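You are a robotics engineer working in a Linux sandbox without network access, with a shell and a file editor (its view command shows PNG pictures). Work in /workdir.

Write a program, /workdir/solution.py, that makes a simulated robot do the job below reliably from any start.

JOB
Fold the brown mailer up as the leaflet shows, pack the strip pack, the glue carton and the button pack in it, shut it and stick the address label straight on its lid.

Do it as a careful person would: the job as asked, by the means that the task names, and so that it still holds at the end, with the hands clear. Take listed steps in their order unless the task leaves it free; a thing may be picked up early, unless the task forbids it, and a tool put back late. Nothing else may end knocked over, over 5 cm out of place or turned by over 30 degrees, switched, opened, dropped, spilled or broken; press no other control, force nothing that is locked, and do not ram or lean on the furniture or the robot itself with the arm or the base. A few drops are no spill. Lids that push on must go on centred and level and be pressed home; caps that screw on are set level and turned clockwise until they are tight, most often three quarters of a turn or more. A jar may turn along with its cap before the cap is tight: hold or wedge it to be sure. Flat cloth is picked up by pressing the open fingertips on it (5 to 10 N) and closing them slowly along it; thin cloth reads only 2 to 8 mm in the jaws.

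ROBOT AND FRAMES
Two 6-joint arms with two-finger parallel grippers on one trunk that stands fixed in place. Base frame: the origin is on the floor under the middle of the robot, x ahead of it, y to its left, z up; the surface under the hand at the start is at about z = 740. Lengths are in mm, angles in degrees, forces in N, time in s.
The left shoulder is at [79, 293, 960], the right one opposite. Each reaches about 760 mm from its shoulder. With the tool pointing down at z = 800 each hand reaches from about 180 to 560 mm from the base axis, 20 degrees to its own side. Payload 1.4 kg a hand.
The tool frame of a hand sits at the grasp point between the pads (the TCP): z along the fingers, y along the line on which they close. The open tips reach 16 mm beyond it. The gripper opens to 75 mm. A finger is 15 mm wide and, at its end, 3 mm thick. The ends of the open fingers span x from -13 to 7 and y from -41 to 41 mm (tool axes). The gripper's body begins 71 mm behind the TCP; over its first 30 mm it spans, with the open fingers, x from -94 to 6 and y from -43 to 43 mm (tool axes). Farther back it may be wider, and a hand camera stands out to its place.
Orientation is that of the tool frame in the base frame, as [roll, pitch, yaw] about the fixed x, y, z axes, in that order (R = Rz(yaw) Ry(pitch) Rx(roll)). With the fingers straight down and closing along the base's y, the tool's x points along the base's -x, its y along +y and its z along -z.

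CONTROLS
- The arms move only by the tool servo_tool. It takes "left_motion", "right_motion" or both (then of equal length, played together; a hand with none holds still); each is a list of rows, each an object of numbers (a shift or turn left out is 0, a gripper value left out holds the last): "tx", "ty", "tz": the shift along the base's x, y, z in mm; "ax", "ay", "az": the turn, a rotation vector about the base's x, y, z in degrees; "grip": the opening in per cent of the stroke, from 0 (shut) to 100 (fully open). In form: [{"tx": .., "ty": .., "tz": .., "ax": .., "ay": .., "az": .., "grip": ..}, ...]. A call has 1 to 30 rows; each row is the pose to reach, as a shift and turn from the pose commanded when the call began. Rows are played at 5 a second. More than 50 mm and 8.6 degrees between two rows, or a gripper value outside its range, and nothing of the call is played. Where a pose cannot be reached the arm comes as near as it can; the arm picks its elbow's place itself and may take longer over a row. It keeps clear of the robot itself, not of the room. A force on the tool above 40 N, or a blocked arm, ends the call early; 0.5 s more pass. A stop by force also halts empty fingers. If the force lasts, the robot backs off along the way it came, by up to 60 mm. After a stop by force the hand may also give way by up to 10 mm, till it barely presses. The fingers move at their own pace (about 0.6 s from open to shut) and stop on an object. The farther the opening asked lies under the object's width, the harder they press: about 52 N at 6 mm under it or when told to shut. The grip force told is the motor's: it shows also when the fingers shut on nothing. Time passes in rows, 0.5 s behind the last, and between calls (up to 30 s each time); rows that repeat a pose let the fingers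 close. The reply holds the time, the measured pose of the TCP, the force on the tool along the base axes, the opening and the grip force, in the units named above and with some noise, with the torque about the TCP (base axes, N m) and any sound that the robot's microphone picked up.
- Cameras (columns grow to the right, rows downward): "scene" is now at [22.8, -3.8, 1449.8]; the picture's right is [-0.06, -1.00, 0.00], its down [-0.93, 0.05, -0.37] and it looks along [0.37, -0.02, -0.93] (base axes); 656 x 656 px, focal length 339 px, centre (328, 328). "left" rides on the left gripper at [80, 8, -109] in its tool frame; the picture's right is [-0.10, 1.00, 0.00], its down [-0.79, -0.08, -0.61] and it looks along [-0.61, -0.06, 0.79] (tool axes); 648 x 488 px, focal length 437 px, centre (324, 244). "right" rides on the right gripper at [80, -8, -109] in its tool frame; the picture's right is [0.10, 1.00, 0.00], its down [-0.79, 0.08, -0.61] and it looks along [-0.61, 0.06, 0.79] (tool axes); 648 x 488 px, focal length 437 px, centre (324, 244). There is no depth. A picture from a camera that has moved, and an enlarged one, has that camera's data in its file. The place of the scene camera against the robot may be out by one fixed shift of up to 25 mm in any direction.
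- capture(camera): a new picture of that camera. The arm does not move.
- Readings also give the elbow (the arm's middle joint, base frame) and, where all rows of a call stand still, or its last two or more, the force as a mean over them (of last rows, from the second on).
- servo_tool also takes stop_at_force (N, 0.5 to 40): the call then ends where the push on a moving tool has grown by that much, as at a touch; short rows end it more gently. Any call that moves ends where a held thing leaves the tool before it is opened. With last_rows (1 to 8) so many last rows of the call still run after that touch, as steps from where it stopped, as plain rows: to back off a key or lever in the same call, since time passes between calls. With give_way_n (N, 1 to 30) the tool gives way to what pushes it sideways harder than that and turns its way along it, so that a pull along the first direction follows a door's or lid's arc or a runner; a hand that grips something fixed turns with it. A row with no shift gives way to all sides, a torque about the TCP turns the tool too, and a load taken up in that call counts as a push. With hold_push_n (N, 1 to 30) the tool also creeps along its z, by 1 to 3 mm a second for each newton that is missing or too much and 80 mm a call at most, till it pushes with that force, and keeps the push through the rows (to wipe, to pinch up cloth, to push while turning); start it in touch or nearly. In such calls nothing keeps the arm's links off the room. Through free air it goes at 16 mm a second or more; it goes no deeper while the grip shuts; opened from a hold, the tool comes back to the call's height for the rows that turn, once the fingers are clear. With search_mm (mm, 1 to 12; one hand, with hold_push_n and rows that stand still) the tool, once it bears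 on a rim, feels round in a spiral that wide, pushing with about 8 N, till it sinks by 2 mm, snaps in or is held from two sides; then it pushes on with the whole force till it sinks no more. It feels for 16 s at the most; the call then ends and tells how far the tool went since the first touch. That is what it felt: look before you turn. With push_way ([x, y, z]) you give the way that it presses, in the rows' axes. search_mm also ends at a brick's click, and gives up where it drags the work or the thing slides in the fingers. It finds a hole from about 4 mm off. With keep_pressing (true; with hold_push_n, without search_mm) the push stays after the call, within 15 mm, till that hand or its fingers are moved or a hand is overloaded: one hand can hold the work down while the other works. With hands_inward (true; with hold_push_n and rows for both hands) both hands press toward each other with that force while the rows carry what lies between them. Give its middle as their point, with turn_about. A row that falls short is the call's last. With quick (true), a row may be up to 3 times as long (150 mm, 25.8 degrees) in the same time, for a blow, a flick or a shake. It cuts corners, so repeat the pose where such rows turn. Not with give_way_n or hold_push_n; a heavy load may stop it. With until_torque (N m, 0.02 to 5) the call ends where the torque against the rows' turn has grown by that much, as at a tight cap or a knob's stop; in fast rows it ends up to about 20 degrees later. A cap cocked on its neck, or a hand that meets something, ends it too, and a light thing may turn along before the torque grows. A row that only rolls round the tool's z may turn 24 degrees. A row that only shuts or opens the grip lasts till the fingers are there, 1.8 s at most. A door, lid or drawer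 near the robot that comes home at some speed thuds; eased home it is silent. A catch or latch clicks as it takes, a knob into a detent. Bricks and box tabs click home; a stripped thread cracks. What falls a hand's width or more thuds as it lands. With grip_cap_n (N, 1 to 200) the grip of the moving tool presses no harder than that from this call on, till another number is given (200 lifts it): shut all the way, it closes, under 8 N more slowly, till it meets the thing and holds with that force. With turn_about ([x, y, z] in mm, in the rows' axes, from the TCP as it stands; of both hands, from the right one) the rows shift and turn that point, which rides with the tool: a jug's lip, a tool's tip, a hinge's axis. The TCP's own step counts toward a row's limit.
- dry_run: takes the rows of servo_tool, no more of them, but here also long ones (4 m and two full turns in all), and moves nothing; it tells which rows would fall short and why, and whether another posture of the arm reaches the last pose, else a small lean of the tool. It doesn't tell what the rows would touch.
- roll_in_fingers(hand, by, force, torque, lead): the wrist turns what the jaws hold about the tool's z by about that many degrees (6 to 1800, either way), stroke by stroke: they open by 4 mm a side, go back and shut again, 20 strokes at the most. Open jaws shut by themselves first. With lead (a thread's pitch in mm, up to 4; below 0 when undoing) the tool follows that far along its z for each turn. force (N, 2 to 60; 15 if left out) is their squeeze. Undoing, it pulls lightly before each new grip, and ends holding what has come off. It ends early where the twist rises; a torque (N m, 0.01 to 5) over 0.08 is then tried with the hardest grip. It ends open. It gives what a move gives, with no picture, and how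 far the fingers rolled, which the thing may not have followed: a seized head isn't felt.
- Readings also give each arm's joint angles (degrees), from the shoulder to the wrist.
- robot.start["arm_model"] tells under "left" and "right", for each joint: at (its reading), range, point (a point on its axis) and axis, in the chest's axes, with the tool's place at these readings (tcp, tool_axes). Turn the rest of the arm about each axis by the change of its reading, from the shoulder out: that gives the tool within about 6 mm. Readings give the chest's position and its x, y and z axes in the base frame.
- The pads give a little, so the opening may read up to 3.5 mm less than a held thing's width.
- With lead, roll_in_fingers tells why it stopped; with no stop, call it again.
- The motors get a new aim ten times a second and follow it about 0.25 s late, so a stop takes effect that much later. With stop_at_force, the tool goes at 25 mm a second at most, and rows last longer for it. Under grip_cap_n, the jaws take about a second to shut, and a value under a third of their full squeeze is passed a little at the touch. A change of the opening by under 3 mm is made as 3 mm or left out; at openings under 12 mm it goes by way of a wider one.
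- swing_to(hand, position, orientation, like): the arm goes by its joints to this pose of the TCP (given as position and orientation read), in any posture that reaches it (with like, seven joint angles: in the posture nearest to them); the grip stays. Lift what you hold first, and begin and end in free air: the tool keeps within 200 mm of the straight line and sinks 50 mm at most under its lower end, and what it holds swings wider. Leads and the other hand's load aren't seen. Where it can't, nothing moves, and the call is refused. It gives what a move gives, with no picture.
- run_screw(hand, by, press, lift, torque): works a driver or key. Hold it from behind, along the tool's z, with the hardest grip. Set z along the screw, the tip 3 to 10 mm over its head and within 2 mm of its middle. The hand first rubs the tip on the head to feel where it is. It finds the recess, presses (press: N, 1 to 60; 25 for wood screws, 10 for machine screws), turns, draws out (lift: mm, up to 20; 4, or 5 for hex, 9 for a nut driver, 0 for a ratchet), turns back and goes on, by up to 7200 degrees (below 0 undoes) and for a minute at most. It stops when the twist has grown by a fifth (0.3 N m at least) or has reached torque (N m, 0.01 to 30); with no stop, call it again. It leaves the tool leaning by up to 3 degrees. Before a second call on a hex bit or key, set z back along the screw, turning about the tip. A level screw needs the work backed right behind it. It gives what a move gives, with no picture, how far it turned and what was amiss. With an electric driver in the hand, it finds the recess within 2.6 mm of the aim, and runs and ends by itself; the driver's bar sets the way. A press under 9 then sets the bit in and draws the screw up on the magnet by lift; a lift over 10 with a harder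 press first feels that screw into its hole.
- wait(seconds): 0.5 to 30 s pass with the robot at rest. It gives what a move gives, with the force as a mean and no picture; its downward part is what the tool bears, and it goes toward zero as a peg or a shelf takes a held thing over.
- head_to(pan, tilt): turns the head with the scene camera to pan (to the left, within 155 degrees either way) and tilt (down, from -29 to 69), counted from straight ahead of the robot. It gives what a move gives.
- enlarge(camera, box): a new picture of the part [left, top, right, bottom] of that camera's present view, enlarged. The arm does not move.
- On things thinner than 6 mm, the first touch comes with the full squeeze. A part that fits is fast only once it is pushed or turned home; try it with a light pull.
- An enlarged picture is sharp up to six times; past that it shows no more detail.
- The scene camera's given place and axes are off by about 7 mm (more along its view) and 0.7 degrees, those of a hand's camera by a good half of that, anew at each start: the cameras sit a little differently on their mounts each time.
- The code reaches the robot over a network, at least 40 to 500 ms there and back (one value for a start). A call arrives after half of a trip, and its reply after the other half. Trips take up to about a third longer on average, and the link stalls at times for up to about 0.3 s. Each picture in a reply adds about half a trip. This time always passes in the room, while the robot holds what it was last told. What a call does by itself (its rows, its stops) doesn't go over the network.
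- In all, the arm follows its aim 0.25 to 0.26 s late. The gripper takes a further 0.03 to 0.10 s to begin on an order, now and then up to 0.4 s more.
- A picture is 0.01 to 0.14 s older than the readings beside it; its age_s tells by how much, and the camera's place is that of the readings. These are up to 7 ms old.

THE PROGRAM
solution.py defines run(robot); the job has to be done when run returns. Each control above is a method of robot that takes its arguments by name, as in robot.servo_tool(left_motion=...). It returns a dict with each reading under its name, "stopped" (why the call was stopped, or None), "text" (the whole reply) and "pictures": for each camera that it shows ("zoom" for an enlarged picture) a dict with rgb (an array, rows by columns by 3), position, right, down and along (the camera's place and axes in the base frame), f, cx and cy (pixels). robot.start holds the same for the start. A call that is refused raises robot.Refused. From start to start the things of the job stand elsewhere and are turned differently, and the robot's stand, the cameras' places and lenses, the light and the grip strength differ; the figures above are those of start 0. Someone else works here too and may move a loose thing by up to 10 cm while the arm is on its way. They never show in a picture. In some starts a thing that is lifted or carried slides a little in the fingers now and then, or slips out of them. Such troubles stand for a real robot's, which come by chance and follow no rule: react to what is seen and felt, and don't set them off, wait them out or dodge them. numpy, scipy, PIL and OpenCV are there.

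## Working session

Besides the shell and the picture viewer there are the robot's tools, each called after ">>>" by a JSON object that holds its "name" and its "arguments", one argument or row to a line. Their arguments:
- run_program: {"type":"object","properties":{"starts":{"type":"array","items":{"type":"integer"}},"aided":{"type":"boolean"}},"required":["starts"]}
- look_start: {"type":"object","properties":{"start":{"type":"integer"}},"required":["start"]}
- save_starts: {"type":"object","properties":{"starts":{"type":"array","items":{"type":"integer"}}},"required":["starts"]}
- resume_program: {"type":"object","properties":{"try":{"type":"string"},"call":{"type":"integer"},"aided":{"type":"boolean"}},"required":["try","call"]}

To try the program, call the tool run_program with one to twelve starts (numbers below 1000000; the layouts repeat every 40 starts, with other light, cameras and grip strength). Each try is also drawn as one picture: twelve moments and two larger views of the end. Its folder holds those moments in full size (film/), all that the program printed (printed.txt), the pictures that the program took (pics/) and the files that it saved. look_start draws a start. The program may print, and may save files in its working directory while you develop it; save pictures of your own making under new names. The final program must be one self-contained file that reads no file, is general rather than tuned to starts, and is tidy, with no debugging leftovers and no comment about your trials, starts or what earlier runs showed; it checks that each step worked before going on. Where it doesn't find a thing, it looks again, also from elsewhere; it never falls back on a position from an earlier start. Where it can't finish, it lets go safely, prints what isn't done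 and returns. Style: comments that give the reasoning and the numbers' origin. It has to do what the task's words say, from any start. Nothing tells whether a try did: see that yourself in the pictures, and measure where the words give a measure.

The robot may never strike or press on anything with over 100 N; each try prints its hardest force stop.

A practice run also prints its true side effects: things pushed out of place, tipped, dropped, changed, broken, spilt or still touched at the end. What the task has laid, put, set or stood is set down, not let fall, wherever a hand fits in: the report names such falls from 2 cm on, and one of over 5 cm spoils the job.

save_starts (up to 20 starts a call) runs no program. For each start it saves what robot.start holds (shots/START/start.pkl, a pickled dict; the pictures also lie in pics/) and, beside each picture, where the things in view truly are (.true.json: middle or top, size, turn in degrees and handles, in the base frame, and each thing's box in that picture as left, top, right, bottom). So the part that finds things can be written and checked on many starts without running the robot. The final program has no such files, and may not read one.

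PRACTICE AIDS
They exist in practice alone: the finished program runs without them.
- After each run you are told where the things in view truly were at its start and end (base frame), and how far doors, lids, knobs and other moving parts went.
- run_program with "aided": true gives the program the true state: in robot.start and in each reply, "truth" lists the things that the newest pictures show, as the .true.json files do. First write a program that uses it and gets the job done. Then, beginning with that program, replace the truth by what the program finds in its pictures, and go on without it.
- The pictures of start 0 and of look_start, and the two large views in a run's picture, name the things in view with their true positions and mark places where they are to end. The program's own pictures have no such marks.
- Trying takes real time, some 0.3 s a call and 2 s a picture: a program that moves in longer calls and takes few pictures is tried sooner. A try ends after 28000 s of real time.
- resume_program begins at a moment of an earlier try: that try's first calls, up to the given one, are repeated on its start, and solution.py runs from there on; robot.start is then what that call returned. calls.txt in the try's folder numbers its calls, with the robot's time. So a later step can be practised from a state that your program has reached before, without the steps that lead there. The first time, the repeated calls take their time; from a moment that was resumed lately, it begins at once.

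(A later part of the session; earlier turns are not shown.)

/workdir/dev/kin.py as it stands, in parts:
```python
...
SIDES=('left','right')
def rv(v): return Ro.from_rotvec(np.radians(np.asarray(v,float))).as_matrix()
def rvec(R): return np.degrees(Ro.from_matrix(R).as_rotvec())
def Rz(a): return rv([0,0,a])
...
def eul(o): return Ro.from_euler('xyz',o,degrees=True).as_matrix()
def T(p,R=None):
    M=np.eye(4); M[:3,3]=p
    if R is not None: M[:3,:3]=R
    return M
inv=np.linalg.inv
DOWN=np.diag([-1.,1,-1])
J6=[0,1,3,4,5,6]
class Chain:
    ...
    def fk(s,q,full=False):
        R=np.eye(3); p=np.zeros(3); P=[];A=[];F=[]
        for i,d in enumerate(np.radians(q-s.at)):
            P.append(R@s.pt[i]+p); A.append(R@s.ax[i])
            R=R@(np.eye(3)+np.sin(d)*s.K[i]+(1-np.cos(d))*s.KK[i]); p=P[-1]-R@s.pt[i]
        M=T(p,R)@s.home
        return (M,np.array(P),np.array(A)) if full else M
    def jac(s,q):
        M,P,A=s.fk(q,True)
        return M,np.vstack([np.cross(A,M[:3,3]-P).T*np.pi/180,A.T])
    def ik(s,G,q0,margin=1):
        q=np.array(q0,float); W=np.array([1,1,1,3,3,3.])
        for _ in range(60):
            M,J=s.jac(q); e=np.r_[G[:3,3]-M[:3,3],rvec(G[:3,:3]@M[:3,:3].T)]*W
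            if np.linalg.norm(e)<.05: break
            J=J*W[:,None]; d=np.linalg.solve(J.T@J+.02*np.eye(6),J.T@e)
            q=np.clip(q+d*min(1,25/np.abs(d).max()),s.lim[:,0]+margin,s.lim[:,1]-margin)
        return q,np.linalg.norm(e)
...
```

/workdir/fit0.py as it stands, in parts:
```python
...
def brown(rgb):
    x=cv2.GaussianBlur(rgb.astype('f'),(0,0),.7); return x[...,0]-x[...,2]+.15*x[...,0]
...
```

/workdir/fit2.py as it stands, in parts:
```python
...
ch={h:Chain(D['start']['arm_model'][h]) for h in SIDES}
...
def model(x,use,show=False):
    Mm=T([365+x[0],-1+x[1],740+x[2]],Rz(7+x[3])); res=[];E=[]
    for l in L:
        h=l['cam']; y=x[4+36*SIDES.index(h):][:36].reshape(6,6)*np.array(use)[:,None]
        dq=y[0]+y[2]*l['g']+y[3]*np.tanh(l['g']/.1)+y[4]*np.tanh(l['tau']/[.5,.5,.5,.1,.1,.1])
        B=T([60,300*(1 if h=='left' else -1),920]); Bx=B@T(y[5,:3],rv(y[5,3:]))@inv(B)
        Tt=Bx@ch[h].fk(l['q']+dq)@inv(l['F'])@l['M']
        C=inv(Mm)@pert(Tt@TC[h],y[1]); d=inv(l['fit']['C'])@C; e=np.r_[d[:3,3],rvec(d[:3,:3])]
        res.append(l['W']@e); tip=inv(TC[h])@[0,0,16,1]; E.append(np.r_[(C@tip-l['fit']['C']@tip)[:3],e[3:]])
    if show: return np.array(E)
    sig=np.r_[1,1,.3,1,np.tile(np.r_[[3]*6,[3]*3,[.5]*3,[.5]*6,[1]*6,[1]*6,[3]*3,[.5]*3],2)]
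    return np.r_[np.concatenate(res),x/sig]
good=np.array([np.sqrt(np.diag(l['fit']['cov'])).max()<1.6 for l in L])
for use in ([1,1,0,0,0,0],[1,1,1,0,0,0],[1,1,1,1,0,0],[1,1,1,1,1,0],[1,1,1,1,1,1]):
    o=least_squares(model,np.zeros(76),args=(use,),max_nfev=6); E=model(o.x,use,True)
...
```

```bash
cd /workdir; python3 - <<'E'
s=open('fit2.py').read()
s=s[:s.index('for use in')].replace("sig=np.r_[1,1,.3,1,","sig=np.r_[.3,.3,.1,.1,").replace("Rz(7+x[3])","Rz(6.8+x[3])").replace("[3]*3,[.5]*3],2)","[5]*3,[1]*3],2)")
s+='''
for use in ([1,1,0,0,0,1],[1,1,1,0,0,1],[1,1,1,1,0,1],[1,1,1,1,1,1]):
    o=least_squares(model,np.zeros(76),args=(use,),max_nfev=5); E=model(o.x,use,True)
    print(use,'cost',round(o.cost),'rms',np.sqrt(np.mean(E[good]**2,0)),o.x[:4])
    if use[2]: print(np.hstack([o.x[4:40].reshape(6,6),o.x[40:].reshape(6,6)])[np.array(use)>0])
print(np.array([l['g'] for l in L])[::8])
'''
open('fit2.py','w').write(s)
E
time python3 fit2.py | tail -n +3
```

```text
[1, 1, 0, 0, 0, 1] cost 678 rms [1.38 1.93 1.33 0.26 0.28 0.23] [-1.87 -2.08 -0.   -1.04]
[1, 1, 1, 0, 0, 1] cost 499 rms [1.3  1.71 1.05 0.19 0.24 0.21] [-1.81 -1.6   0.01 -0.97]
[[ 0.6  -0.36  1.09 -2.16 -0.1   1.42 -0.32  2.9  -1.73  4.26  1.68 -1.43]
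 [-1.14  2.85  2.09  0.19 -0.28  0.76  0.02  1.25 -0.24  0.55  0.48 -0.75]
 [ 0.    0.06 -0.09  0.48  0.65  0.03  0.   -0.1   0.13  0.64  0.29  0.05]
 [-1.73  1.88 -0.48  0.3  -1.02 -0.51  7.31  3.05  0.43 -0.18 -0.98 -0.27]]
[1, 1, 1, 1, 0, 1] cost 472 rms [1.26 1.67 1.   0.18 0.24 0.21] [-1.74 -1.46 -0.01 -0.93]
[[ 0.59 -0.3   0.56 -2.2  -0.14  1.45 -0.31  1.88 -1.18  4.22  1.67 -1.41]
 [-1.18  2.79  2.28  0.2  -0.27  0.76  0.08  1.4  -0.38  0.55  0.49 -0.77]
 [-0.    0.05 -0.07  0.27  0.08  0.    0.   -0.13  0.21  0.6   0.51  0.01]
 [-0.    0.09  0.47  0.16  0.18  0.01  0.    1.59 -1.   -0.03 -0.04  0.17]
 [-1.69  2.   -0.35  0.28 -1.13 -0.5   7.48  2.85  0.7  -0.1  -1.11 -0.25]]
[1, 1, 1, 1, 1, 1] cost 434 rms [1.07 1.73 0.92 0.17 0.23 0.21] [-1.65 -1.32 -0.01 -0.9 ]
[[ 0.6  -0.27  0.45 -2.17 -0.13  1.49 -0.27  1.69 -1.38  4.29  1.73 -1.43]
 [-1.22  2.74  2.31  0.2  -0.25  0.78  0.06  1.34 -0.42  0.53  0.52 -0.69]
 [-0.    0.06 -0.04  0.29  0.09  0.01 -0.   -0.07  0.24  0.62  0.52  0.01]
 [ 0.    0.11  0.38  0.14  0.18  0.19  0.    1.41 -1.15 -0.04 -0.01  0.08]
 [ 0.    0.03 -0.09  0.06  0.06 -0.07  0.1   0.05 -0.3   0.22 -0.    0.  ]
 [-1.68  2.1  -0.29  0.22 -1.16 -0.5   7.53  2.59  0.68 -0.06 -1.18 -0.21]]
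[[ 0.    4.33  5.3   0.65  0.22 -0.02]
 [ 0.   12.76  5.24  0.4  -0.19  0.02]
 [ 0.   10.27  5.21  0.15  0.01 -0.  ]
 [ 0.    1.73  5.85  0.99 -0.19 -0.02]
 [ 0.    8.84  4.05 -0.14 -0.14 -0.  ]
 [ 0.    8.67  5.03  0.91  0.14 -0.02]
 [ 0.    8.8   4.96  0.99 -0.01  0.02]]
real	0m33.081s
user	0m34.774s
sys	0m0.152s
```

```bash
cd /workdir; python3 - <<'E'
s=open('fit2.py').read()
s=s[:s.index('for use in')]
s+='''
def gn(f,x,it=3):
    for _ in range(it):
        r=f(x); J=np.array([(f(x+1e-3*e)-r)/1e-3 for e in np.eye(len(x))]).T; x=x-np.linalg.lstsq(J,r,rcond=None)[0]
    return x,.5*np.sum(f(x)**2)
for use in ([1,1,0,0,0,1],[1,1,1,0,0,0],[1,1,1,0,0,1],[1,1,1,1,0,1],[1,1,1,1,1,1]):
    x,c=gn(lambda x:model(x,use),np.zeros(76),2); E=model(x,use,True)
    print(use,'cost',round(c),'rms',np.sqrt(np.mean(E[good]**2,0)),x[:4])
    if use[2]: print(np.hstack([x[4:40].reshape(6,6),x[40:].reshape(6,6)])[np.array(use)>0])
'''
open('fit2.py','w').write(s)
E
time python3 fit2.py | tail -n +3
```

```text
[1, 1, 0, 0, 0, 1] cost 306 rms [1.   1.14 0.75 0.26 0.24 0.23] [-0.05 -0.02  0.   -0.05]
[1, 1, 1, 0, 0, 0] cost 1083 rms [1.69 2.67 1.33 0.22 0.34 0.27] [-2.4  -3.11  0.02 -1.39]
[[ 1.36 -1.45  1.84 -2.58  0.61  0.5  -0.98  4.34 -4.17  4.81  2.28 -2.07]
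 [-3.07  4.67  1.96  0.3   0.09  0.25  2.66  2.72 -1.4   0.64 -0.04 -0.31]
 [-0.    0.09 -0.07  0.37  0.34  0.27 -0.   -0.19  0.27  0.45 -0.89 -0.31]]
[1, 1, 1, 0, 0, 1] cost 248 rms [0.97 1.06 0.8  0.18 0.22 0.2 ] [-0.06 -0.02  0.   -0.05]
[[ 0.07  0.15  0.9  -2.13 -0.05  0.71  0.43 -1.28  1.66  4.51  1.62 -2.03]
 [-2.58  4.17  2.36  0.34  0.07  0.24  1.74  2.79 -1.8   0.45 -0.03 -0.25]
 [ 0.    0.04 -0.14  0.49  0.37 -0.12  0.    0.07 -0.08  0.6   0.84  0.02]
 [-7.07 -0.33 -1.52  0.27 -1.   -0.01 22.89  4.81 -7.87 -0.24 -0.79  0.05]]
[1, 1, 1, 1, 0, 1] cost 234 rms [0.94 1.07 0.79 0.15 0.22 0.2 ] [-0.06 -0.02  0.   -0.05]
[[ 0.09  0.3   0.55 -2.28 -0.1   0.75  0.44 -1.11  1.49  4.49  1.63 -2.02]
 [-2.59  3.73  2.79  0.33  0.06  0.23  1.73  2.74 -1.76  0.45 -0.02 -0.25]
 [-0.    0.02 -0.08  0.28 -0.19 -0.    0.    0.07 -0.08  0.68  0.55  0.  ]
 [-0.    0.08  0.06  0.16  0.18 -0.27 -0.   -0.12  0.17 -0.04  0.07  0.  ]
 [-7.13  0.06 -0.29  0.29 -1.08 -0.01 22.94  4.84 -7.78 -0.2  -0.83  0.05]]
[1, 1, 1, 1, 1, 1] cost 214 rms [0.85 1.06 0.71 0.15 0.22 0.19] [-0.06 -0.02  0.   -0.05]
[[ 0.12  0.4   0.4  -2.28 -0.09  0.79  0.48 -1.49  1.33  4.5   1.63 -1.98]
 [-2.63  3.55  2.86  0.32  0.09  0.25  1.68  2.69 -1.65  0.44 -0.01 -0.23]
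 [ 0.    0.03 -0.05  0.28 -0.11 -0.   -0.    0.13 -0.04  0.65  0.52  0.  ]
 [-0.    0.1   0.04  0.15  0.18 -0.07 -0.   -0.17  0.15 -0.04  0.08 -0.  ]
 [ 0.02  0.03 -0.06  0.04  0.04 -0.07 -0.01 -0.12 -0.01 -0.    0.04 -0.  ]
 [-6.97  0.19  0.02  0.22 -1.14 -0.01 23.09  4.62 -7.8  -0.17 -0.9   0.05]]
real	0m17.256s
user	0m18.301s
sys	0m0.160s
```

```bash
cd /workdir
cat >> fit2.py <<'E'
x,c=gn(lambda x:model(x,[1,1,1,0,0,1]),np.zeros(76),2)
pickle.dump({h:x[4+36*i:][:36].reshape(6,6)[[0,1,2,5]] for i,h in enumerate(SIDES)},open('v/par36.pkl','wb'))
E
python3 fit2.py >/dev/null
cat > dev/bot1.py <<'E'
np.set_printoptions(precision=1,suppress=True,linewidth=200)
def grav(M,P,A):
    t=np.zeros(6)
    for j,m,x in [(1,1.2,(P[1]+P[2])/2),(2,.9,(P[2]+P[3])/2),(3,.45,P[4]),(4,.4,P[5]),(5,.75,M[:3,:3]@[-35,0,-100]+M[:3,3])]:
        d=(x-P[:j+1])*(-9.81e-3*m); t[:j+1]+=d[:,1]*A[:j+1,0]-d[:,0]*A[:j+1,1]
    return t
class Bot:
    def __init__(s,robot,par=None,state=None):
        s.r=robot; s.last=robot.start; s.log=[]; s.n=0
        s.am=state['am'] if state else robot.start['arm_model']
        s.ch={h:Chain(s.am[h]) for h in SIDES}
        s.par=par or {h:np.zeros((4,6)) for h in SIDES}
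        s.cmd=state['cmd'] if state else {h:s.read(h) for h in SIDES}
        s.states={}
    def read(s,h): return T(s.last[h+'_position'],eul(s.last[h+'_orientation']))
    def q(s,h): return np.array(s.last[h+'_joint angles'])[J6]
    def err(s,h,q):
        y=s.par[h]; c=s.ch[h]; M,P,A=c.fk(q,True); B=T(P[0])
        return B@T(y[3,:3],rv(y[3,3:]))@inv(B)@c.fk(q+y[0]+y[2]*grav(M,P,A))@inv(M)
    def pose(s,h): return s.err(h,s.q(h))@s.read(h)
    def tip(s,h): return (s.pose(h)@[0,0,16,1])[:3]
    def solve(s,h,G,q):
        for _ in range(4):
            C=inv(s.err(h,q))@G; q,e=s.ch[h].ik(C,q)
        return C,q,e
    def goal(s,h):
        q,e=s.ch[h].ik(s.cmd[h],s.q(h)); return s.err(h,q)@s.cmd[h]
    def play(s,paths,grips={},**kw):
        n=max(len(p) for p in paths.values()); C={}
        for h,p in paths.items():
            q=s.q(h); C[h]=[]
            for G in list(p)+[p[-1]]*(n-len(p)):
                c,q,e=s.solve(h,G,q); C[h].append(c)
                if e>.5: raise RuntimeError(f'unreachable {h} {G[:3,3]} {q} {e}')
        for k in range(0,n,30):
            a={}
            for h in C:
                A=s.cmd[h]; a[h+'_motion']=rows=[dict(zip(['tx','ty','tz','ax','ay','az'],map(float,np.r_[c[:3,3]-A[:3,3],rvec(c[:3,:3]@A[:3,:3].T)]))) for c in C[h][k:k+30]]
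                g=grips.get(h)
                if g is not None:
                    for i,r in enumerate(rows): r['grip']=float((g if np.isscalar(g) else g[min(k+i,len(g)-1)])/.75)
            s.last=s.r.servo_tool(**a,**kw)
            for h in C: s.cmd[h]=C[h][k:k+30][-1]
            if s.last['stopped']:
                print('STOP',s.last['stopped'])
                for h in C: s.cmd[h]=s.read(h)
            s.mark()
            if s.last['stopped']: break
    def mark(s):
        s.states[s.last['t']]=dict(cmd=dict(s.cmd),am=s.am); pickle.dump(s.states,open('states.pkl','wb'))
    def line(s,h,Gs,step=20,turn=6,hold=0):
        A=s.goal(h); out=[]
        for G in (Gs if isinstance(Gs,list) else [Gs]):
            d=G[:3,3]-A[:3,3]; w=rvec(G[:3,:3]@A[:3,:3].T); n=int(max(1,np.ceil(np.linalg.norm(d)/step),np.ceil(np.linalg.norm(w)/turn)))
            out+=[T(A[:3,3]+d*k/n,rv(w*k/n)@A[:3,:3]) for k in range(1,n+1)]; A=G
        return out+[out[-1]]*hold
    def go(s,h,G,step=20,turn=6,hold=0,grip=None,**kw): s.play({h:s.line(h,G,step,turn,hold)},{h:grip},**kw)
    def jgo(s,h,G,grip=None):
        q0=s.ch[h].ik(s.cmd[h],s.q(h))[0]; c,q1,e=s.solve(h,G,np.array([20,30,0,90,60,90,0.])[J6])
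        if e>.5: raise RuntimeError(f'unreachable {h} {G[:3,3]} {q1}')
        n=2
        while 1:
            P=[s.err(h,q)@s.ch[h].fk(q) for q in np.linspace(q0,q1,n+1)]
            if all(np.linalg.norm(a[:3,3]-b[:3,3])<42 and np.linalg.norm(rvec(a[:3,:3]@b[:3,:3].T))<7.8 for a,b in zip(P,P[1:])): break
            n+=1
        s.play({h:P[1:]},{h:grip})
    def off(s,h):
        G=s.goal(h); M=s.pose(h); return np.r_[(M@[0,0,16,1]-G@[0,0,16,1])[:3],rvec(M[:3,:3]@G[:3,:3].T)]
    def snap(s,c,**tag):
        r=s.r.capture(camera=c); p=r['pictures'][c]
        s.log.append(dict(cam=c,pic=p,read={k:v for k,v in s.last.items() if k not in('text','pictures')},truth=r.get('truth'),**tag)); return r
    def zoom(s,box,**tag):
        r=s.r.enlarge(camera='scene',box=box)
        s.log.append(dict(cam='zoom',pic=r['pictures']['zoom'],read={k:v for k,v in s.last.items() if k not in('text','pictures')},poses={h:s.pose(h) for h in SIDES},truth=r.get('truth'),**tag)); return r
    def save(s): pickle.dump(dict(log=s.log,am=s.am),open('log.pkl','wb'))
E
python3 -c "
import pickle,numpy as np
p=pickle.load(open('v/par36.pkl','rb')); print('PAR={'+','.join(f'\"{h}\":np.array({v.round(3).tolist()})' for h,v in p.items())+'}')" > dev/par36.py
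cat > dev/e2.py <<'E'
def run(robot):
    b=Bot(robot,PAR); h='left'
    b.jgo('right',T([250,-450,960],DOWN))
    R=Rz(-45)@DOWN
    b.jgo(h,T([330,80,800],R),grip=0)
    for st in (40,15,5,2):
        for d in ([40,0,0],[0,0,0],[0,40,0],[0,0,0],[0,0,40],[0,0,0]):
            b.go(h,T(np.add([330,80,800],d),R),step=st); a=b.off(h); f=b.last[h+'_force']
            b.go(h,b.goal(h),hold=3); print(st,d,a,f,'hold',b.off(h),b.last[h+'_force'])
    def shot():
        p=robot.start['pictures']['scene']; X=(b.pose(h)@[-20,0,-50,1])[:3]-p['position']; z=X@p['along']; u=X@p['right']/z*p['f']+p['cx']; v=X@p['down']/z*p['f']+p['cy']
        b.zoom([int(u-65),int(v-65),int(u+65),int(v+65)])
    # tool pointing to -y (horizontal), rolled so that y or x faces the head camera
    for g in (0,40):
      for roll in (0,90):
        Z=np.array([0,-1.,0]); v=np.array([-.48,0,.88]); X=v if roll==0 else np.cross(Z,v)
        for sg in (1,-1):
            try:
                b.jgo(h,T([330,-20,880],np.c_[X*sg,np.cross(Z,X*sg),Z]),grip=g); b.go(h,b.goal(h),hold=3); shot(); break
            except RuntimeError as e: print(e)
    b.save()
E
cat dev/kin.py dev/bot1.py dev/par36.py dev/e2.py > solution.py
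```

```text
(no output)
```

>>> {"name": "run_program", "arguments": {
  "starts": [36]
}}

```text
start 36: the program ran to its end; ended at 106 s after 50 calls; force stops 0; side effects: none; picture: runs/006_start36/film.png
truly, at the start (base frame, mm): brown mailer middle [365.0, -1.0, 741.0], turned -83.0 degrees; strip pack middle [617.0, 342.0, 757.0], turned -90.0 degrees; brown mailer inside top [369.0, 0.0, 743.0], turned -83.0 degrees; glue carton middle [542.0, 343.0, 757.0], turned -90.0 degrees; button pack middle [467.0, 343.0, 757.0], turned -90.0 degrees; address label middle [374.0, -343.0, 815.0], turned -82.0 degrees; brown mailer right front ear middle [280.0, -147.0, 741.0], turned to -0.0 degrees (shut 90.0, open 0.0); brown mailer right outer wall middle [382.0, -145.0, 741.0], turned to 0.0 degrees (shut 90.0, open 0.0); brown mailer front wall middle [263.0, -13.0, 741.0], turned to 0.0 degrees (shut 90.0, open 0.0); brown mailer right wall top middle [387.0, -184.0, 741.0], turned to 0.0 degrees (shut 90.0, open 0.0); brown mailer right inner wall middle [391.0, -223.0, 741.0], turned to 0.0 degrees (shut 90.0, open 0.0); brown mailer right back ear middle [482.0, -123.0, 741.0], turned to 0.0 degrees (shut 90.0, open 0.0); brown mailer back wall middle [467.0, 11.0, 741.0], turned to -0.0 degrees (shut 90.0, open 0.0); brown mailer left front ear middle [248.0, 121.0, 741.0], turned to -0.0 degrees (shut 90.0, open 0.0); label feeder middle [406.0, -338.0, 777.0], turned -82.0 degrees; brown mailer left outer wall middle [348.0, 143.0, 741.0], turned to 0.0 degrees (shut 90.0, open 0.0)
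truly, at the end (base frame, mm): brown mailer middle [365.0, -1.0, 741.0], turned -83.0 degrees; strip pack middle [617.0, 342.0, 757.0], turned -90.0 degrees; brown mailer inside top [369.0, 0.0, 743.0], turned -83.0 degrees; glue carton middle [542.0, 343.0, 757.0], turned -90.0 degrees; address label middle [374.0, -343.0, 815.0], turned -82.0 degrees; brown mailer left outer wall middle [348.0, 143.0, 741.0], turned to 0.0 degrees (shut 90.0, open 0.0); brown mailer left front ear middle [248.0, 121.0, 741.0], turned to -0.0 degrees (shut 90.0, open 0.0); brown mailer left wall top middle [343.0, 183.0, 741.0], turned to 0.0 degrees (shut 90.0, open 0.0); brown mailer front wall middle [263.0, -13.0, 741.0], turned to 0.0 degrees (shut 90.0, open 0.0); brown mailer left back ear middle [450.0, 145.0, 741.0], turned to 0.0 degrees (shut 90.0, open 0.0); brown mailer left inner wall middle [338.0, 222.0, 741.0], turned to 0.0 degrees (shut 90.0, open 0.0); brown mailer back wall middle [467.0, 11.0, 741.0], turned to -0.0 degrees (shut 90.0, open 0.0); brown mailer left lid wing middle [554.0, 147.0, 741.0], turned to 0.0 degrees (shut 90.0, open 0.0); brown mailer right outer wall middle [382.0, -145.0, 741.0], turned to 0.0 degrees (shut 90.0, open 0.0); brown mailer right front ear middle [280.0, -147.0, 741.0], turned to -0.0 degrees (shut 90.0, open 0.0); brown mailer lid middle [568.0, 23.0, 741.0], turned to 0.0 degrees (shut 90.0, open 0.0)
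truly, parts that move: brown mailer right front ear turns from 90 (shut) to 0 (open) degrees: -0 at the start, -0 to -0 on the way, -0 at the end; brown mailer right outer wall turns from 90 (shut) to 0 (open) degrees: 0 at the start, 0 to 0 on the way, 0 at the end; brown mailer front wall turns from 90 (shut) to 0 (open) degrees: 0 at the start, 0 to 0 on the way, 0 at the end; brown mailer right wall top turns from 90 (shut) to 0 (open) degrees: 0 at the start, 0 to 0 on the way, 0 at the end; brown mailer right inner wall turns from 90 (shut) to 0 (open) degrees: 0 at the start, 0 to 0 on the way, 0 at the end; brown mailer right back ear turns from 90 (shut) to 0 (open) degrees: 0 at the start, 0 to 0 on the way, 0 at the end; brown mailer back wall turns from 90 (shut) to 0 (open) degrees: -0 at the start, -0 to -0 on the way, -0 at the end; brown mailer left front ear turns from 90 (shut) to 0 (open) degrees: -0 at the start, -0 to -0 on the way, -0 at the end
1.3 -0.5] [7.5, -5.2, -1.6]
15 [0, 40, 0] [-6.4  3.2 -6.7  1.6  1.8  1.1] [7.0, -5.4, -2.9] hold [-5.4  2.6 -7.   1.4  1.6  0.8] [6.8, -5.5, -2.3]
15 [0, 0, 0] [ 5.1  2.4  4.  -0.9 -1.6 -0.8] [-7.0, 6.6, 1.1] hold [ 3.6  3.2  4.2 -0.6 -1.2 -0.5] [-7.0, 7.0, 0.5]
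15 [0, 0, 40] [ -2.2   7.  -17.9   1.1   1.   -0.3] [0.7, 2.0, -4.9] hold [ -4.    8.1 -16.9   1.5   1.4  -0.3] [-0.2, 1.9, -5.4]
15 [0, 0, 0] [ 4.5  0.8 10.7 -0.3 -0.8 -0.4] [1.4, 0.2, 3.2] hold [ 5.5 -0.  10.2 -0.4 -1.  -0.4] [0.8, 0.4, 4.1]
5 [40, 0, 0] [-0.4 -2.2  4.6 -0.6 -1.3  0.6] [-9.9, 4.4, 1.2] hold [-0.7 -1.8  4.7 -0.6 -1.2  0.5] [-9.6, 5.8, 0.8]
5 [0, 0, 0] [-1.1  6.9 -8.7  1.6  1.6 -0.4] [9.4, -5.1, -3.4] hold [-1.   6.4 -8.6  1.5  1.5 -0.3] [8.2, -5.6, -2.3]
5 [0, 40, 0] [-3.8  1.4 -5.6  1.4  1.6  0.8] [7.1, -6.1, -2.5] hold [-4.   1.8 -5.7  1.4  1.5  0.6] [6.2, -5.7, -2.7]
5 [0, 0, 0] [ 4.2  3.3  4.2 -0.6 -1.2 -0.5] [-6.6, 6.7, 1.0] hold [ 3.7  3.5  4.5 -0.5 -1.1 -0.4] [-7.1, 6.8, 0.7]
5 [0, 0, 40] [ -3.    7.5 -15.7   1.3   1.4  -0.3] [0.5, 0.9, -5.0] hold [ -3.4   7.8 -15.1   1.4   1.4  -0.3] [0.7, 1.3, -5.5]
5 [0, 0, 0] [ 6.8 -1.  12.  -0.6 -1.  -0.4] [1.1, 0.1, 3.5] hold [ 6.8 -1.2 11.8 -0.6 -1.  -0.4] [0.5, 0.5, 3.9]
2 [40, 0, 0] [-1.1 -3.4  4.7 -0.6 -1.2  0.5] [-9.5, 6.1, 1.1] hold [-1.1 -3.3  4.7 -0.6 -1.2  0.5] [-9.1, 5.3, -0.7]
2 [0, 0, 0] [-1.2  7.3 -8.3  1.6  1.6 -0.4] [8.8, -5.5, -2.2] hold [-1.5  7.4 -8.3  1.5  1.5 -0.4] [7.2, -5.9, -4.0]
2 [0, 40, 0] [-5.   1.8 -6.3  1.5  1.6  0.7] [6.8, -6.7, -1.9] hold [-4.8  1.8 -6.4  1.4  1.5  0.6] [7.5, -6.0, -2.9]
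2 [0, 0, 0] [ 3.6  2.5  4.7 -0.6 -1.1 -0.5] [-6.0, 7.4, -0.1] hold [ 3.5  2.4  4.8 -0.7 -1.1 -0.4] [-6.9, 6.3, 1.2]
2 [0, 0, 40] [ -3.2   7.5 -16.2   1.4   1.4  -0.3] [0.8, 1.3, -5.5] hold [ -3.3   7.3 -15.8   1.4   1.4  -0.3] [0.6, 0.4, -4.9]
2 [0, 0, 0] [ 6.2 -1.1 12.9 -0.7 -1.1 -0.4] [1.9, 0.3, 3.2] hold [ 6.1 -1.  12.6 -0.7 -1.1 -0.4] [1.0, -0.2, 3.8]
unreachable left [330. -20. 880.] [ 26.6  61.  129.3 -87.   24.7 117. ]
unreachable left [330. -20. 880.] [ 30.9  38.4 145.8 -87.   30.9 -28. ]
unreachable left [330. -20. 880.] [ 25.9  46.3 131.7 -87.   26.   62.2]
unreachable left [330. -20. 880.] [ 22.2  85.2 139.  -87.    3.  117. ]
unreachable left [330. -20. 880.] [ 26.6  61.  129.3 -87.   24.7 117. ]
unreachable left [330. -20. 880.] [ 30.9  38.4 145.8 -87.   30.9 -28. ]
unreachable left [330. -20. 880.] [ 25.9  46.3 131.7 -87.   26.   62.2]
unreachable left [330. -20. 880.] [ 22.2  85.2 139.  -87.    3.  117. ]
```

```bash
cd /workdir; cat > dev/e3.py <<'E'
def run(robot):
    b=Bot(robot); rng=np.random.default_rng(1); rec=[]
    b.jgo('right',T([330,-150,880],Rz(20)@DOWN)); b.jgo('left',T([330,150,880],Rz(-20)@DOWN))
    qc={h:b.ch[h].ik(b.cmd[h],b.q(h))[0] for h in SIDES}
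    def mv(d,n):
        b.play({h:[b.ch[h].fk(qc[h]+np.multiply(d,k/n)) for k in range(1,n+1)] for h in SIDES})
        for h in SIDES:
            qc[h]=qc[h]+d; q=b.ch[h].ik(b.read(h),b.q(h))[0]
            rec.append((h,qc[h].copy(),b.q(h),b.read(h),b.last[h+'_force'],b.last[h+'_ft_torque'],n))
    one=np.ones(6)
    for sgn in (one,one*[1,-1,1,-1,1,-1]):
        mv(sgn*5,5)
        for k in range(10): mv(-sgn*.5,1)
        mv(-sgn*3,6); mv(sgn*0,5); mv(-sgn*2,1); mv(sgn*5,10)
        for k in range(4): mv(sgn*.2,1)
    pickle.dump(dict(rec=rec,am=b.am),open('log.pkl','wb'))
    b.par=PAR; h='left'; b.jgo('right',T([250,-450,960],DOWN))
    def shot():
        p=robot.start['pictures']['scene']; X=(b.pose(h)@[-20,0,-50,1])[:3]-p['position']; z=X@p['along']; u=X@p['right']/z*p['f']+p['cx']; v=X@p['down']/z*p['f']+p['cy']
        b.zoom([int(u-65),int(v-65),int(u+65),int(v+65)])
    for g in (0,40):
      for roll in (0,90):
        Z=np.array([.3,-.95,0]); Z/=np.linalg.norm(Z); v=np.array([-.42,0,.9]); v-=Z*(v@Z); v/=np.linalg.norm(v); X=v if roll==0 else np.cross(Z,v)
        for sg in (1,-1):
            try:
                b.jgo(h,T([330,-130,900],np.c_[X*sg,np.cross(Z,X*sg),Z]),grip=g); b.go(h,b.goal(h),hold=3); shot(); break
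            except RuntimeError as e: print(e)
    pickle.dump(dict(rec=rec,am=b.am,log=b.log),open('log.pkl','wb'))
    robot.head_to(pan=150,tilt=-20)
E
cat dev/kin.py dev/bot1.py dev/par36.py dev/e3.py > solution.py
```

```text
(no output)
```

>>> {"name": "run_program", "arguments": {
  "starts": [36]
}}

```text
start 36: the program ran to its end; ended at 80 s after 54 calls; force stops 0; side effects: none; picture: runs/007_start36/film.png
truly, at the start (base frame, mm): brown mailer middle [365.0, -1.0, 741.0], turned -83.0 degrees; strip pack middle [617.0, 342.0, 757.0], turned -90.0 degrees; brown mailer inside top [369.0, 0.0, 743.0], turned -83.0 degrees; glue carton middle [542.0, 343.0, 757.0], turned -90.0 degrees; button pack middle [467.0, 343.0, 757.0], turned -90.0 degrees; address label middle [374.0, -343.0, 815.0], turned -82.0 degrees; brown mailer right front ear middle [280.0, -147.0, 741.0], turned to -0.0 degrees (shut 90.0, open 0.0); brown mailer right outer wall middle [382.0, -145.0, 741.0], turned to 0.0 degrees (shut 90.0, open 0.0); brown mailer front wall middle [263.0, -13.0, 741.0], turned to 0.0 degrees (shut 90.0, open 0.0); brown mailer right wall top middle [387.0, -184.0, 741.0], turned to 0.0 degrees (shut 90.0, open 0.0); brown mailer right inner wall middle [391.0, -223.0, 741.0], turned to 0.0 degrees (shut 90.0, open 0.0); brown mailer right back ear middle [482.0, -123.0, 741.0], turned to 0.0 degrees (shut 90.0, open 0.0); brown mailer back wall middle [467.0, 11.0, 741.0], turned to -0.0 degrees (shut 90.0, open 0.0); brown mailer left front ear middle [248.0, 121.0, 741.0], turned to -0.0 degrees (shut 90.0, open 0.0); label feeder middle [406.0, -338.0, 777.0], turned -82.0 degrees; brown mailer left outer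 wall middle [348.0, 143.0, 741.0], turned to 0.0 degrees (shut 90.0, open 0.0)
truly, at the end (base frame, mm): brown mailer middle [365.0, -1.0, 741.0], turned -83.0 degrees; strip pack middle [617.0, 342.0, 757.0], turned -90.0 degrees; brown mailer inside top [369.0, 0.0, 743.0], turned -83.0 degrees; glue carton middle [542.0, 343.0, 757.0], turned -90.0 degrees; address label middle [374.0, -343.0, 815.0], turned -82.0 degrees; brown mailer right front ear middle [280.0, -147.0, 741.0], turned to -0.0 degrees (shut 90.0, open 0.0); brown mailer right outer wall middle [382.0, -145.0, 741.0], turned to 0.0 degrees (shut 90.0, open 0.0); brown mailer right wall top middle [387.0, -184.0, 741.0], turned to 0.0 degrees (shut 90.0, open 0.0); brown mailer right inner wall middle [391.0, -223.0, 741.0], turned to 0.0 degrees (shut 90.0, open 0.0); brown mailer front wall middle [263.0, -13.0, 741.0], turned to 0.0 degrees (shut 90.0, open 0.0); brown mailer right back ear middle [482.0, -123.0, 741.0], turned to 0.0 degrees (shut 90.0, open 0.0); brown mailer back wall middle [467.0, 11.0, 741.0], turned to -0.0 degrees (shut 90.0, open 0.0); label feeder middle [406.0, -338.0, 777.0], turned -82.0 degrees; brown mailer right lid wing middle [583.0, -100.0, 741.0], turned to 0.0 degrees (shut 90.0, open 0.0); brown mailer left outer wall middle [348.0, 143.0, 741.0], turned to 0.0 degrees (shut 90.0, open 0.0); brown mailer lid middle [568.0, 23.0, 741.0], turned to 0.0 degrees (shut 90.0, open 0.0)
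truly, parts that move: brown mailer right front ear turns from 90 (shut) to 0 (open) degrees: -0 at the start, -0 to -0 on the way, -0 at the end; brown mailer right outer wall turns from 90 (shut) to 0 (open) degrees: 0 at the start, 0 to 0 on the way, 0 at the end; brown mailer front wall turns from 90 (shut) to 0 (open) degrees: 0 at the start, 0 to 0 on the way, 0 at the end; brown mailer right wall top turns from 90 (shut) to 0 (open) degrees: 0 at the start, 0 to 0 on the way, 0 at the end; brown mailer right inner wall turns from 90 (shut) to 0 (open) degrees: 0 at the start, 0 to 0 on the way, 0 at the end; brown mailer right back ear turns from 90 (shut) to 0 (open) degrees: 0 at the start, 0 to 0 on the way, 0 at the end; brown mailer back wall turns from 90 (shut) to 0 (open) degrees: -0 at the start, -0 to -0 on the way, -0 at the end; brown mailer left front ear turns from 90 (shut) to 0 (open) degrees: -0 at the start, -0 to -0 on the way, -0 at the end
unreachable left [ 330. -130.  900.] [ 45.8  57.7 124.8 -87.   61.7 117. ]
unreachable left [ 330. -130.  900.] [ 45.8  57.7 124.8 -87.   61.7 117. ]
```

```bash
cd /workdir; cat > an3.py <<'E'
import sys; sys.path.insert(0,'dev')
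from kin import *
import cv2
np.set_printoptions(precision=2,suppress=True,linewidth=200,floatmode='fixed',sign=' ')
D=pickle.load(open('runs/007_start36/log.pkl','rb'))
ch={h:Chain(D['am'][h]) for h in SIDES}
R={h:[r for r in D['rec'] if r[0]==h] for h in SIDES}
for i in range(len(R['left'])):
    o=[]
    for h in SIDES:
        _,qc,q,M,F,Tq,n=R[h][i]; J=ch[h].jac(q)[1]; tau=J[:3].T@F*180/np.pi/1000+J[3:].T@Tq
        o+=[q-qc]+([tau] if h=='left' else [])
    if i<24 or i in (29,30,31,32,33): print(i,*o)
ims=[]
for l in D['log']:
    p=l['pic']; M=l['poses']['left']; S=4
    ax=1 if abs(M[:3,0]@p['along'])>.6 else 0
    Z,A=np.meshgrid(np.arange(30,-170,-1/S),np.arange(-100,100,1/S),indexing='ij')
    X=np.zeros(Z.shape+(3,)); X[...,2]=Z; X[...,ax]=A
    P=X@M[:3,:3].T+M[:3,3]-p['position']; z=P@p['along']; x=P@p['right']/z*p['f']+p['cx']; y=P@p['down']/z*p['f']+p['cy']
    o=cv2.remap((255*(p['rgb'][...,::-1]/255.)**.6).astype('u1'),x.astype('f'),y.astype('f'),cv2.INTER_CUBIC)
    for k in range(-160,31,20): cv2.line(o,(0,(30-k)*S),(800,(30-k)*S),(0,160,0)); cv2.putText(o,str(k),(2,(30-k)*S),0,.4,(0,255,0))
    for k in range(-80,100,20): cv2.line(o,((k+100)*S,0),((k+100)*S,800),(0,160,0)); cv2.putText(o,'xy'[ax]+str(k),((k+100)*S,12),0,.4,(0,255,0))
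    ims.append(o)
cv2.imwrite('v/a.png',np.hstack(ims[:2]))
E
python3 an3.py
```

```text
0 [-0.23 -1.25 -0.96 -0.89 -1.20 -0.94] [-0.22 -0.78 -0.56  0.03  0.13 -0.18] [-0.23 -1.05 -1.22 -0.61 -1.40 -0.93]
1 [ 0.07 -0.65 -0.46 -0.29 -0.50 -0.24] [ 0.15 -0.47 -0.08  0.31 -0.09 -0.04] [-0.03 -0.55 -0.52 -0.01 -0.60 -0.23]
2 [ 0.47 -0.15  0.04  0.21 -0.00  0.26] [ 0.25  0.22  0.36  0.13 -0.16  0.01] [ 0.37 -0.15 -0.02  0.49 -0.10  0.27]
3 [ 0.67  0.35  0.44  0.71  0.40  0.76] [ 0.25  0.48  0.79  0.36 -0.18  0.08] [ 0.27  0.35  0.48  0.99  0.30  0.57]
4 [ 0.27  0.85  0.94  1.01  0.80  0.86] [ 0.23  0.97  0.75 -0.03 -0.12  0.15] [ 0.27  0.75  0.68  1.39  0.80  0.97]
5 [ 0.27  1.35  1.14  1.31  0.80  0.96] [ 0.14  1.09  0.60 -0.27 -0.10  0.17] [ 0.17  1.25  0.58  1.49  1.00  0.97]
6 [ 0.27  1.75  0.64  1.61  0.90  0.86] [ 0.01  1.19  0.73 -0.25 -0.02  0.18] [ 0.37  1.65  0.88  1.19  1.10  0.77]
7 [ 0.27  1.65  0.54  1.61  1.00  0.86] [ 0.37  1.17  0.91 -0.03 -0.17  0.18] [ 0.37  1.65  0.68  1.19  1.10  1.07]
8 [ 0.37  1.45  1.04  1.41  1.10  1.06] [ 0.34  1.28  0.86 -0.17 -0.17  0.16] [ 0.47  1.45  0.88  1.19  1.20  0.97]
9 [ 0.37  1.35  1.34  1.21  1.00  0.96] [ 0.22  0.98  0.61 -0.14 -0.10  0.15] [ 0.67  1.65  0.78  0.89  1.30  0.97]
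10 [ 0.37  1.55  1.24  1.11  0.90  0.86] [ 0.50  1.17  0.45 -0.41 -0.22  0.18] [ 0.47  1.85  0.88  0.99  1.20  1.17]
11 [ 0.37  1.85  0.94  1.41  0.90  0.76] [ 0.49  1.44  0.89 -0.13 -0.16  0.17] [ 0.47  1.25  1.78  0.59  1.30  0.87]
12 [ 0.37  1.85  0.84  1.31  0.80  0.66] [ 0.33  1.08  0.54 -0.19 -0.13  0.18] [ 0.47  1.25  1.78  0.59  1.20  0.77]
13 [ 0.47  1.55  0.54  1.51  1.20  1.06] [ 0.20  0.99  0.87  0.24 -0.04  0.10] [ 0.37  1.35  1.08  0.99  1.40  1.07]
14 [-0.43 -1.25 -1.06 -0.99 -1.10 -1.24] [-0.56 -0.99 -0.74 -0.04  0.22 -0.18] [-0.03 -1.05 -1.12 -0.71 -1.10 -0.93]
15 [-0.53 -1.25 -1.26 -0.79 -1.00 -1.14] [-0.12 -0.82 -0.72 -0.14  0.02 -0.12] [-0.33 -1.25 -0.92 -0.81 -1.20 -0.83]
16 [-0.33 -1.15 -0.96 -0.79 -1.00 -0.94] [-0.28 -1.10 -0.65  0.12  0.11 -0.18] [-0.33 -1.15 -0.82 -0.71 -1.10 -0.93]
17 [-0.33 -1.25 -0.96 -0.99 -1.00 -0.94] [-0.40 -0.92 -0.77 -0.07  0.10 -0.13] [-0.33 -1.25 -0.72 -0.91 -1.20 -0.93]
18 [-0.23 -1.25 -0.96 -1.19 -1.00 -0.94] [-0.15 -1.11 -1.15 -0.30  0.02 -0.15] [-0.33 -1.35 -0.72 -1.01 -1.00 -0.93]
19 [-0.33  1.75 -1.06  1.11 -1.10  1.26] [-0.20 -0.57 -2.73 -1.96  0.00  0.10] [-0.33  1.65 -0.82  0.99 -1.40  1.07]
20 [ 0.07  1.35 -0.56  0.51 -0.40  0.66] [ 0.35  0.02 -0.86 -0.79 -0.33  0.12] [ 0.07  1.15 -0.22  0.39 -0.80  0.37]
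21 [ 0.27  0.85 -0.06  0.01 -0.00  0.16] [ 0.02  0.18 -0.56 -0.65  0.02  0.00] [ 0.27  0.65  0.28 -0.11 -0.30 -0.13]
22 [ 0.47  0.35  0.34 -0.39  0.40 -0.24] [ 0.48  1.10  1.34  0.34 -0.26  0.09] [ 0.47  0.15  0.88 -0.51  0.10 -0.53]
23 [ 0.67 -0.05  0.84 -0.79  0.90 -0.74] [ 0.25  0.69  1.90  1.12 -0.07 -0.02] [ 0.47 -0.35  1.28 -1.01  0.60 -0.83]
29 [ 0.57 -1.25  1.34 -1.19  0.90 -0.94] [ 0.45  1.00  3.28  2.15 -0.07 -0.13] [ 0.57 -1.15  0.98 -0.91  1.30 -0.73]
30 [ 0.57 -0.95  1.04 -1.19  1.00 -1.04] [ 0.57  0.90  2.96  1.95 -0.07 -0.14] [ 0.47 -1.45  1.38 -1.01  1.20 -0.93]
31 [ 0.57 -0.95  1.04 -0.99  1.00 -0.94] [ 0.50  1.00  3.21  2.08 -0.05 -0.14] [ 0.47 -1.45  1.28 -0.81  1.20 -0.63]
32 [ 0.57 -1.15  1.34 -1.59  1.40 -1.04] [ 0.64  1.16  3.16  1.92 -0.10 -0.12] [ 0.47 -1.15  0.98 -1.21  1.50 -1.03]
33 [-0.43  1.75 -1.26  1.51 -1.00  1.06] [-0.37 -0.47 -2.65 -1.96  0.03  0.14] [-0.13  1.85 -1.02  0.99 -1.00  1.17]
```

View /workdir/v/a.png

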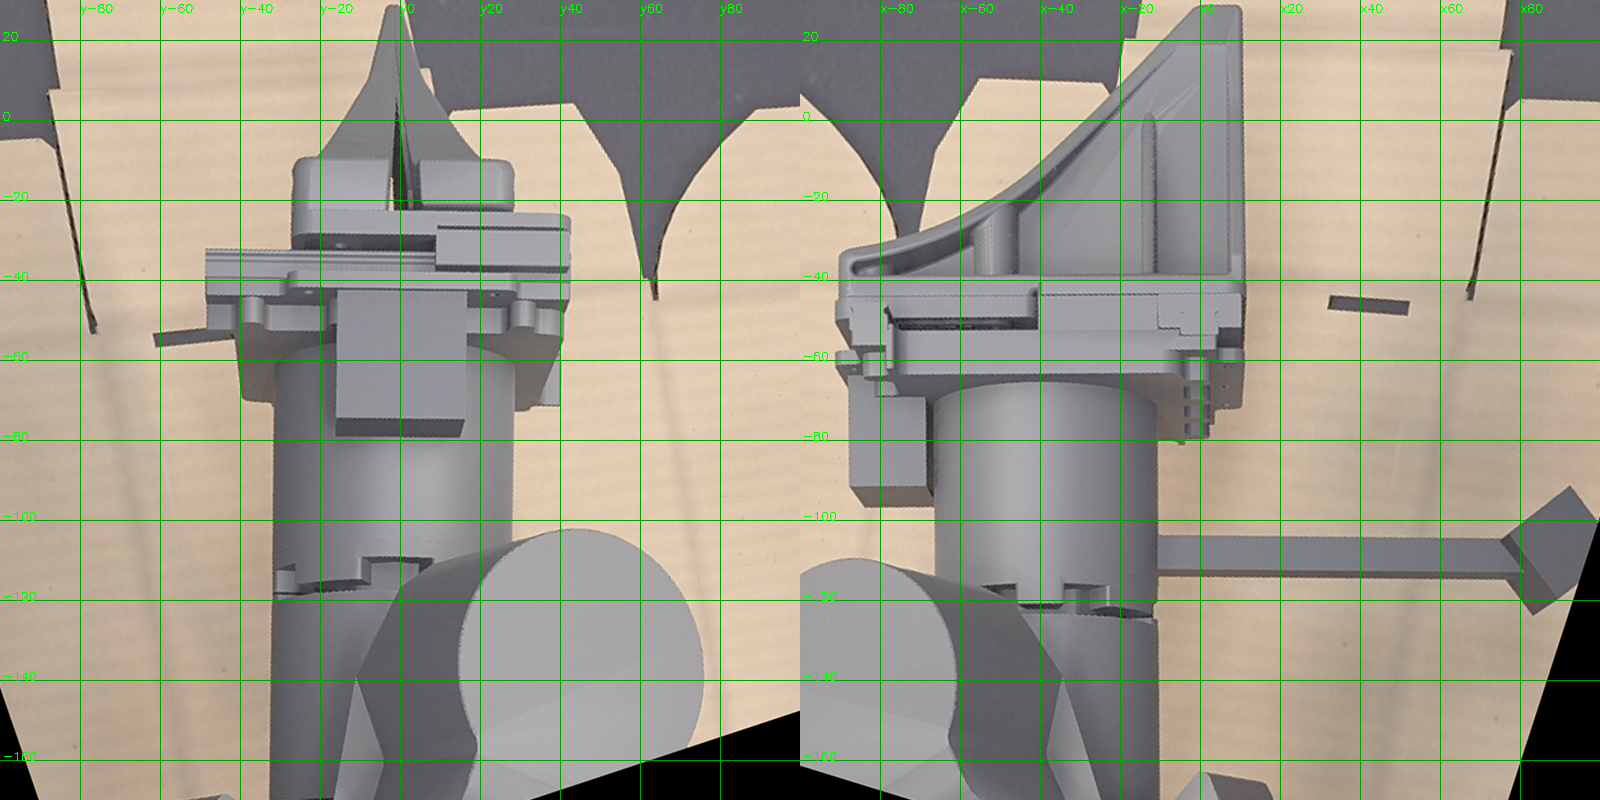

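```bash
cd /workdir
cat > an4.py <<'E'
import sys; sys.path.insert(0,'dev')
from kin import *
np.set_printoptions(precision=2,suppress=True,linewidth=200)
D=pickle.load(open('runs/007_start36/log.pkl','rb'))
ch={h:Chain(D['am'][h]) for h in SIDES}
for name in ('full','lin3','linall','wrist'):
    A=[];y=[]
    for h,qc,q,M,F,Tq,n in D['rec']:
        J=ch[h].jac(q)[1].copy(); J[:3]*=180/np.pi/1000; d=np.radians(q-qc)
        if name=='full': G=np.linalg.inv(J.T)[:3]
        if name=='lin3': G=np.c_[np.linalg.inv(J[:3,:3].T),np.zeros((3,3))]
        if name=='linall': G=np.linalg.pinv(J[:3].T)
        if name=='wrist': G=(np.linalg.inv(J@J.T+.003*np.eye(6))@J)[:3]
        A.append(G*d); y.append(F)
    A=np.vstack(A);y=np.concatenate(y); k=np.linalg.lstsq(A,y,rcond=None)[0]; print(name,k,np.std(A@k-y),np.std(y))
E
python3 an4.py
```

```text
full [ 43.88  43.71  42.05  -1.25 -19.11   5.83] 0.9316119855608989 3.4559754836445036
lin3 [37.8  25.02 45.58  0.    0.    0.  ] 2.391387502116097 3.4559754836445036
linall [ 29.27  -9.96 128.47 -76.19 -18.14  45.95] 1.4189709347047632 3.4559754836445036
wrist [ 45.99  47.65  47.99   1.25 -19.56   6.12] 0.9326784520797209 3.4559754836445036
```

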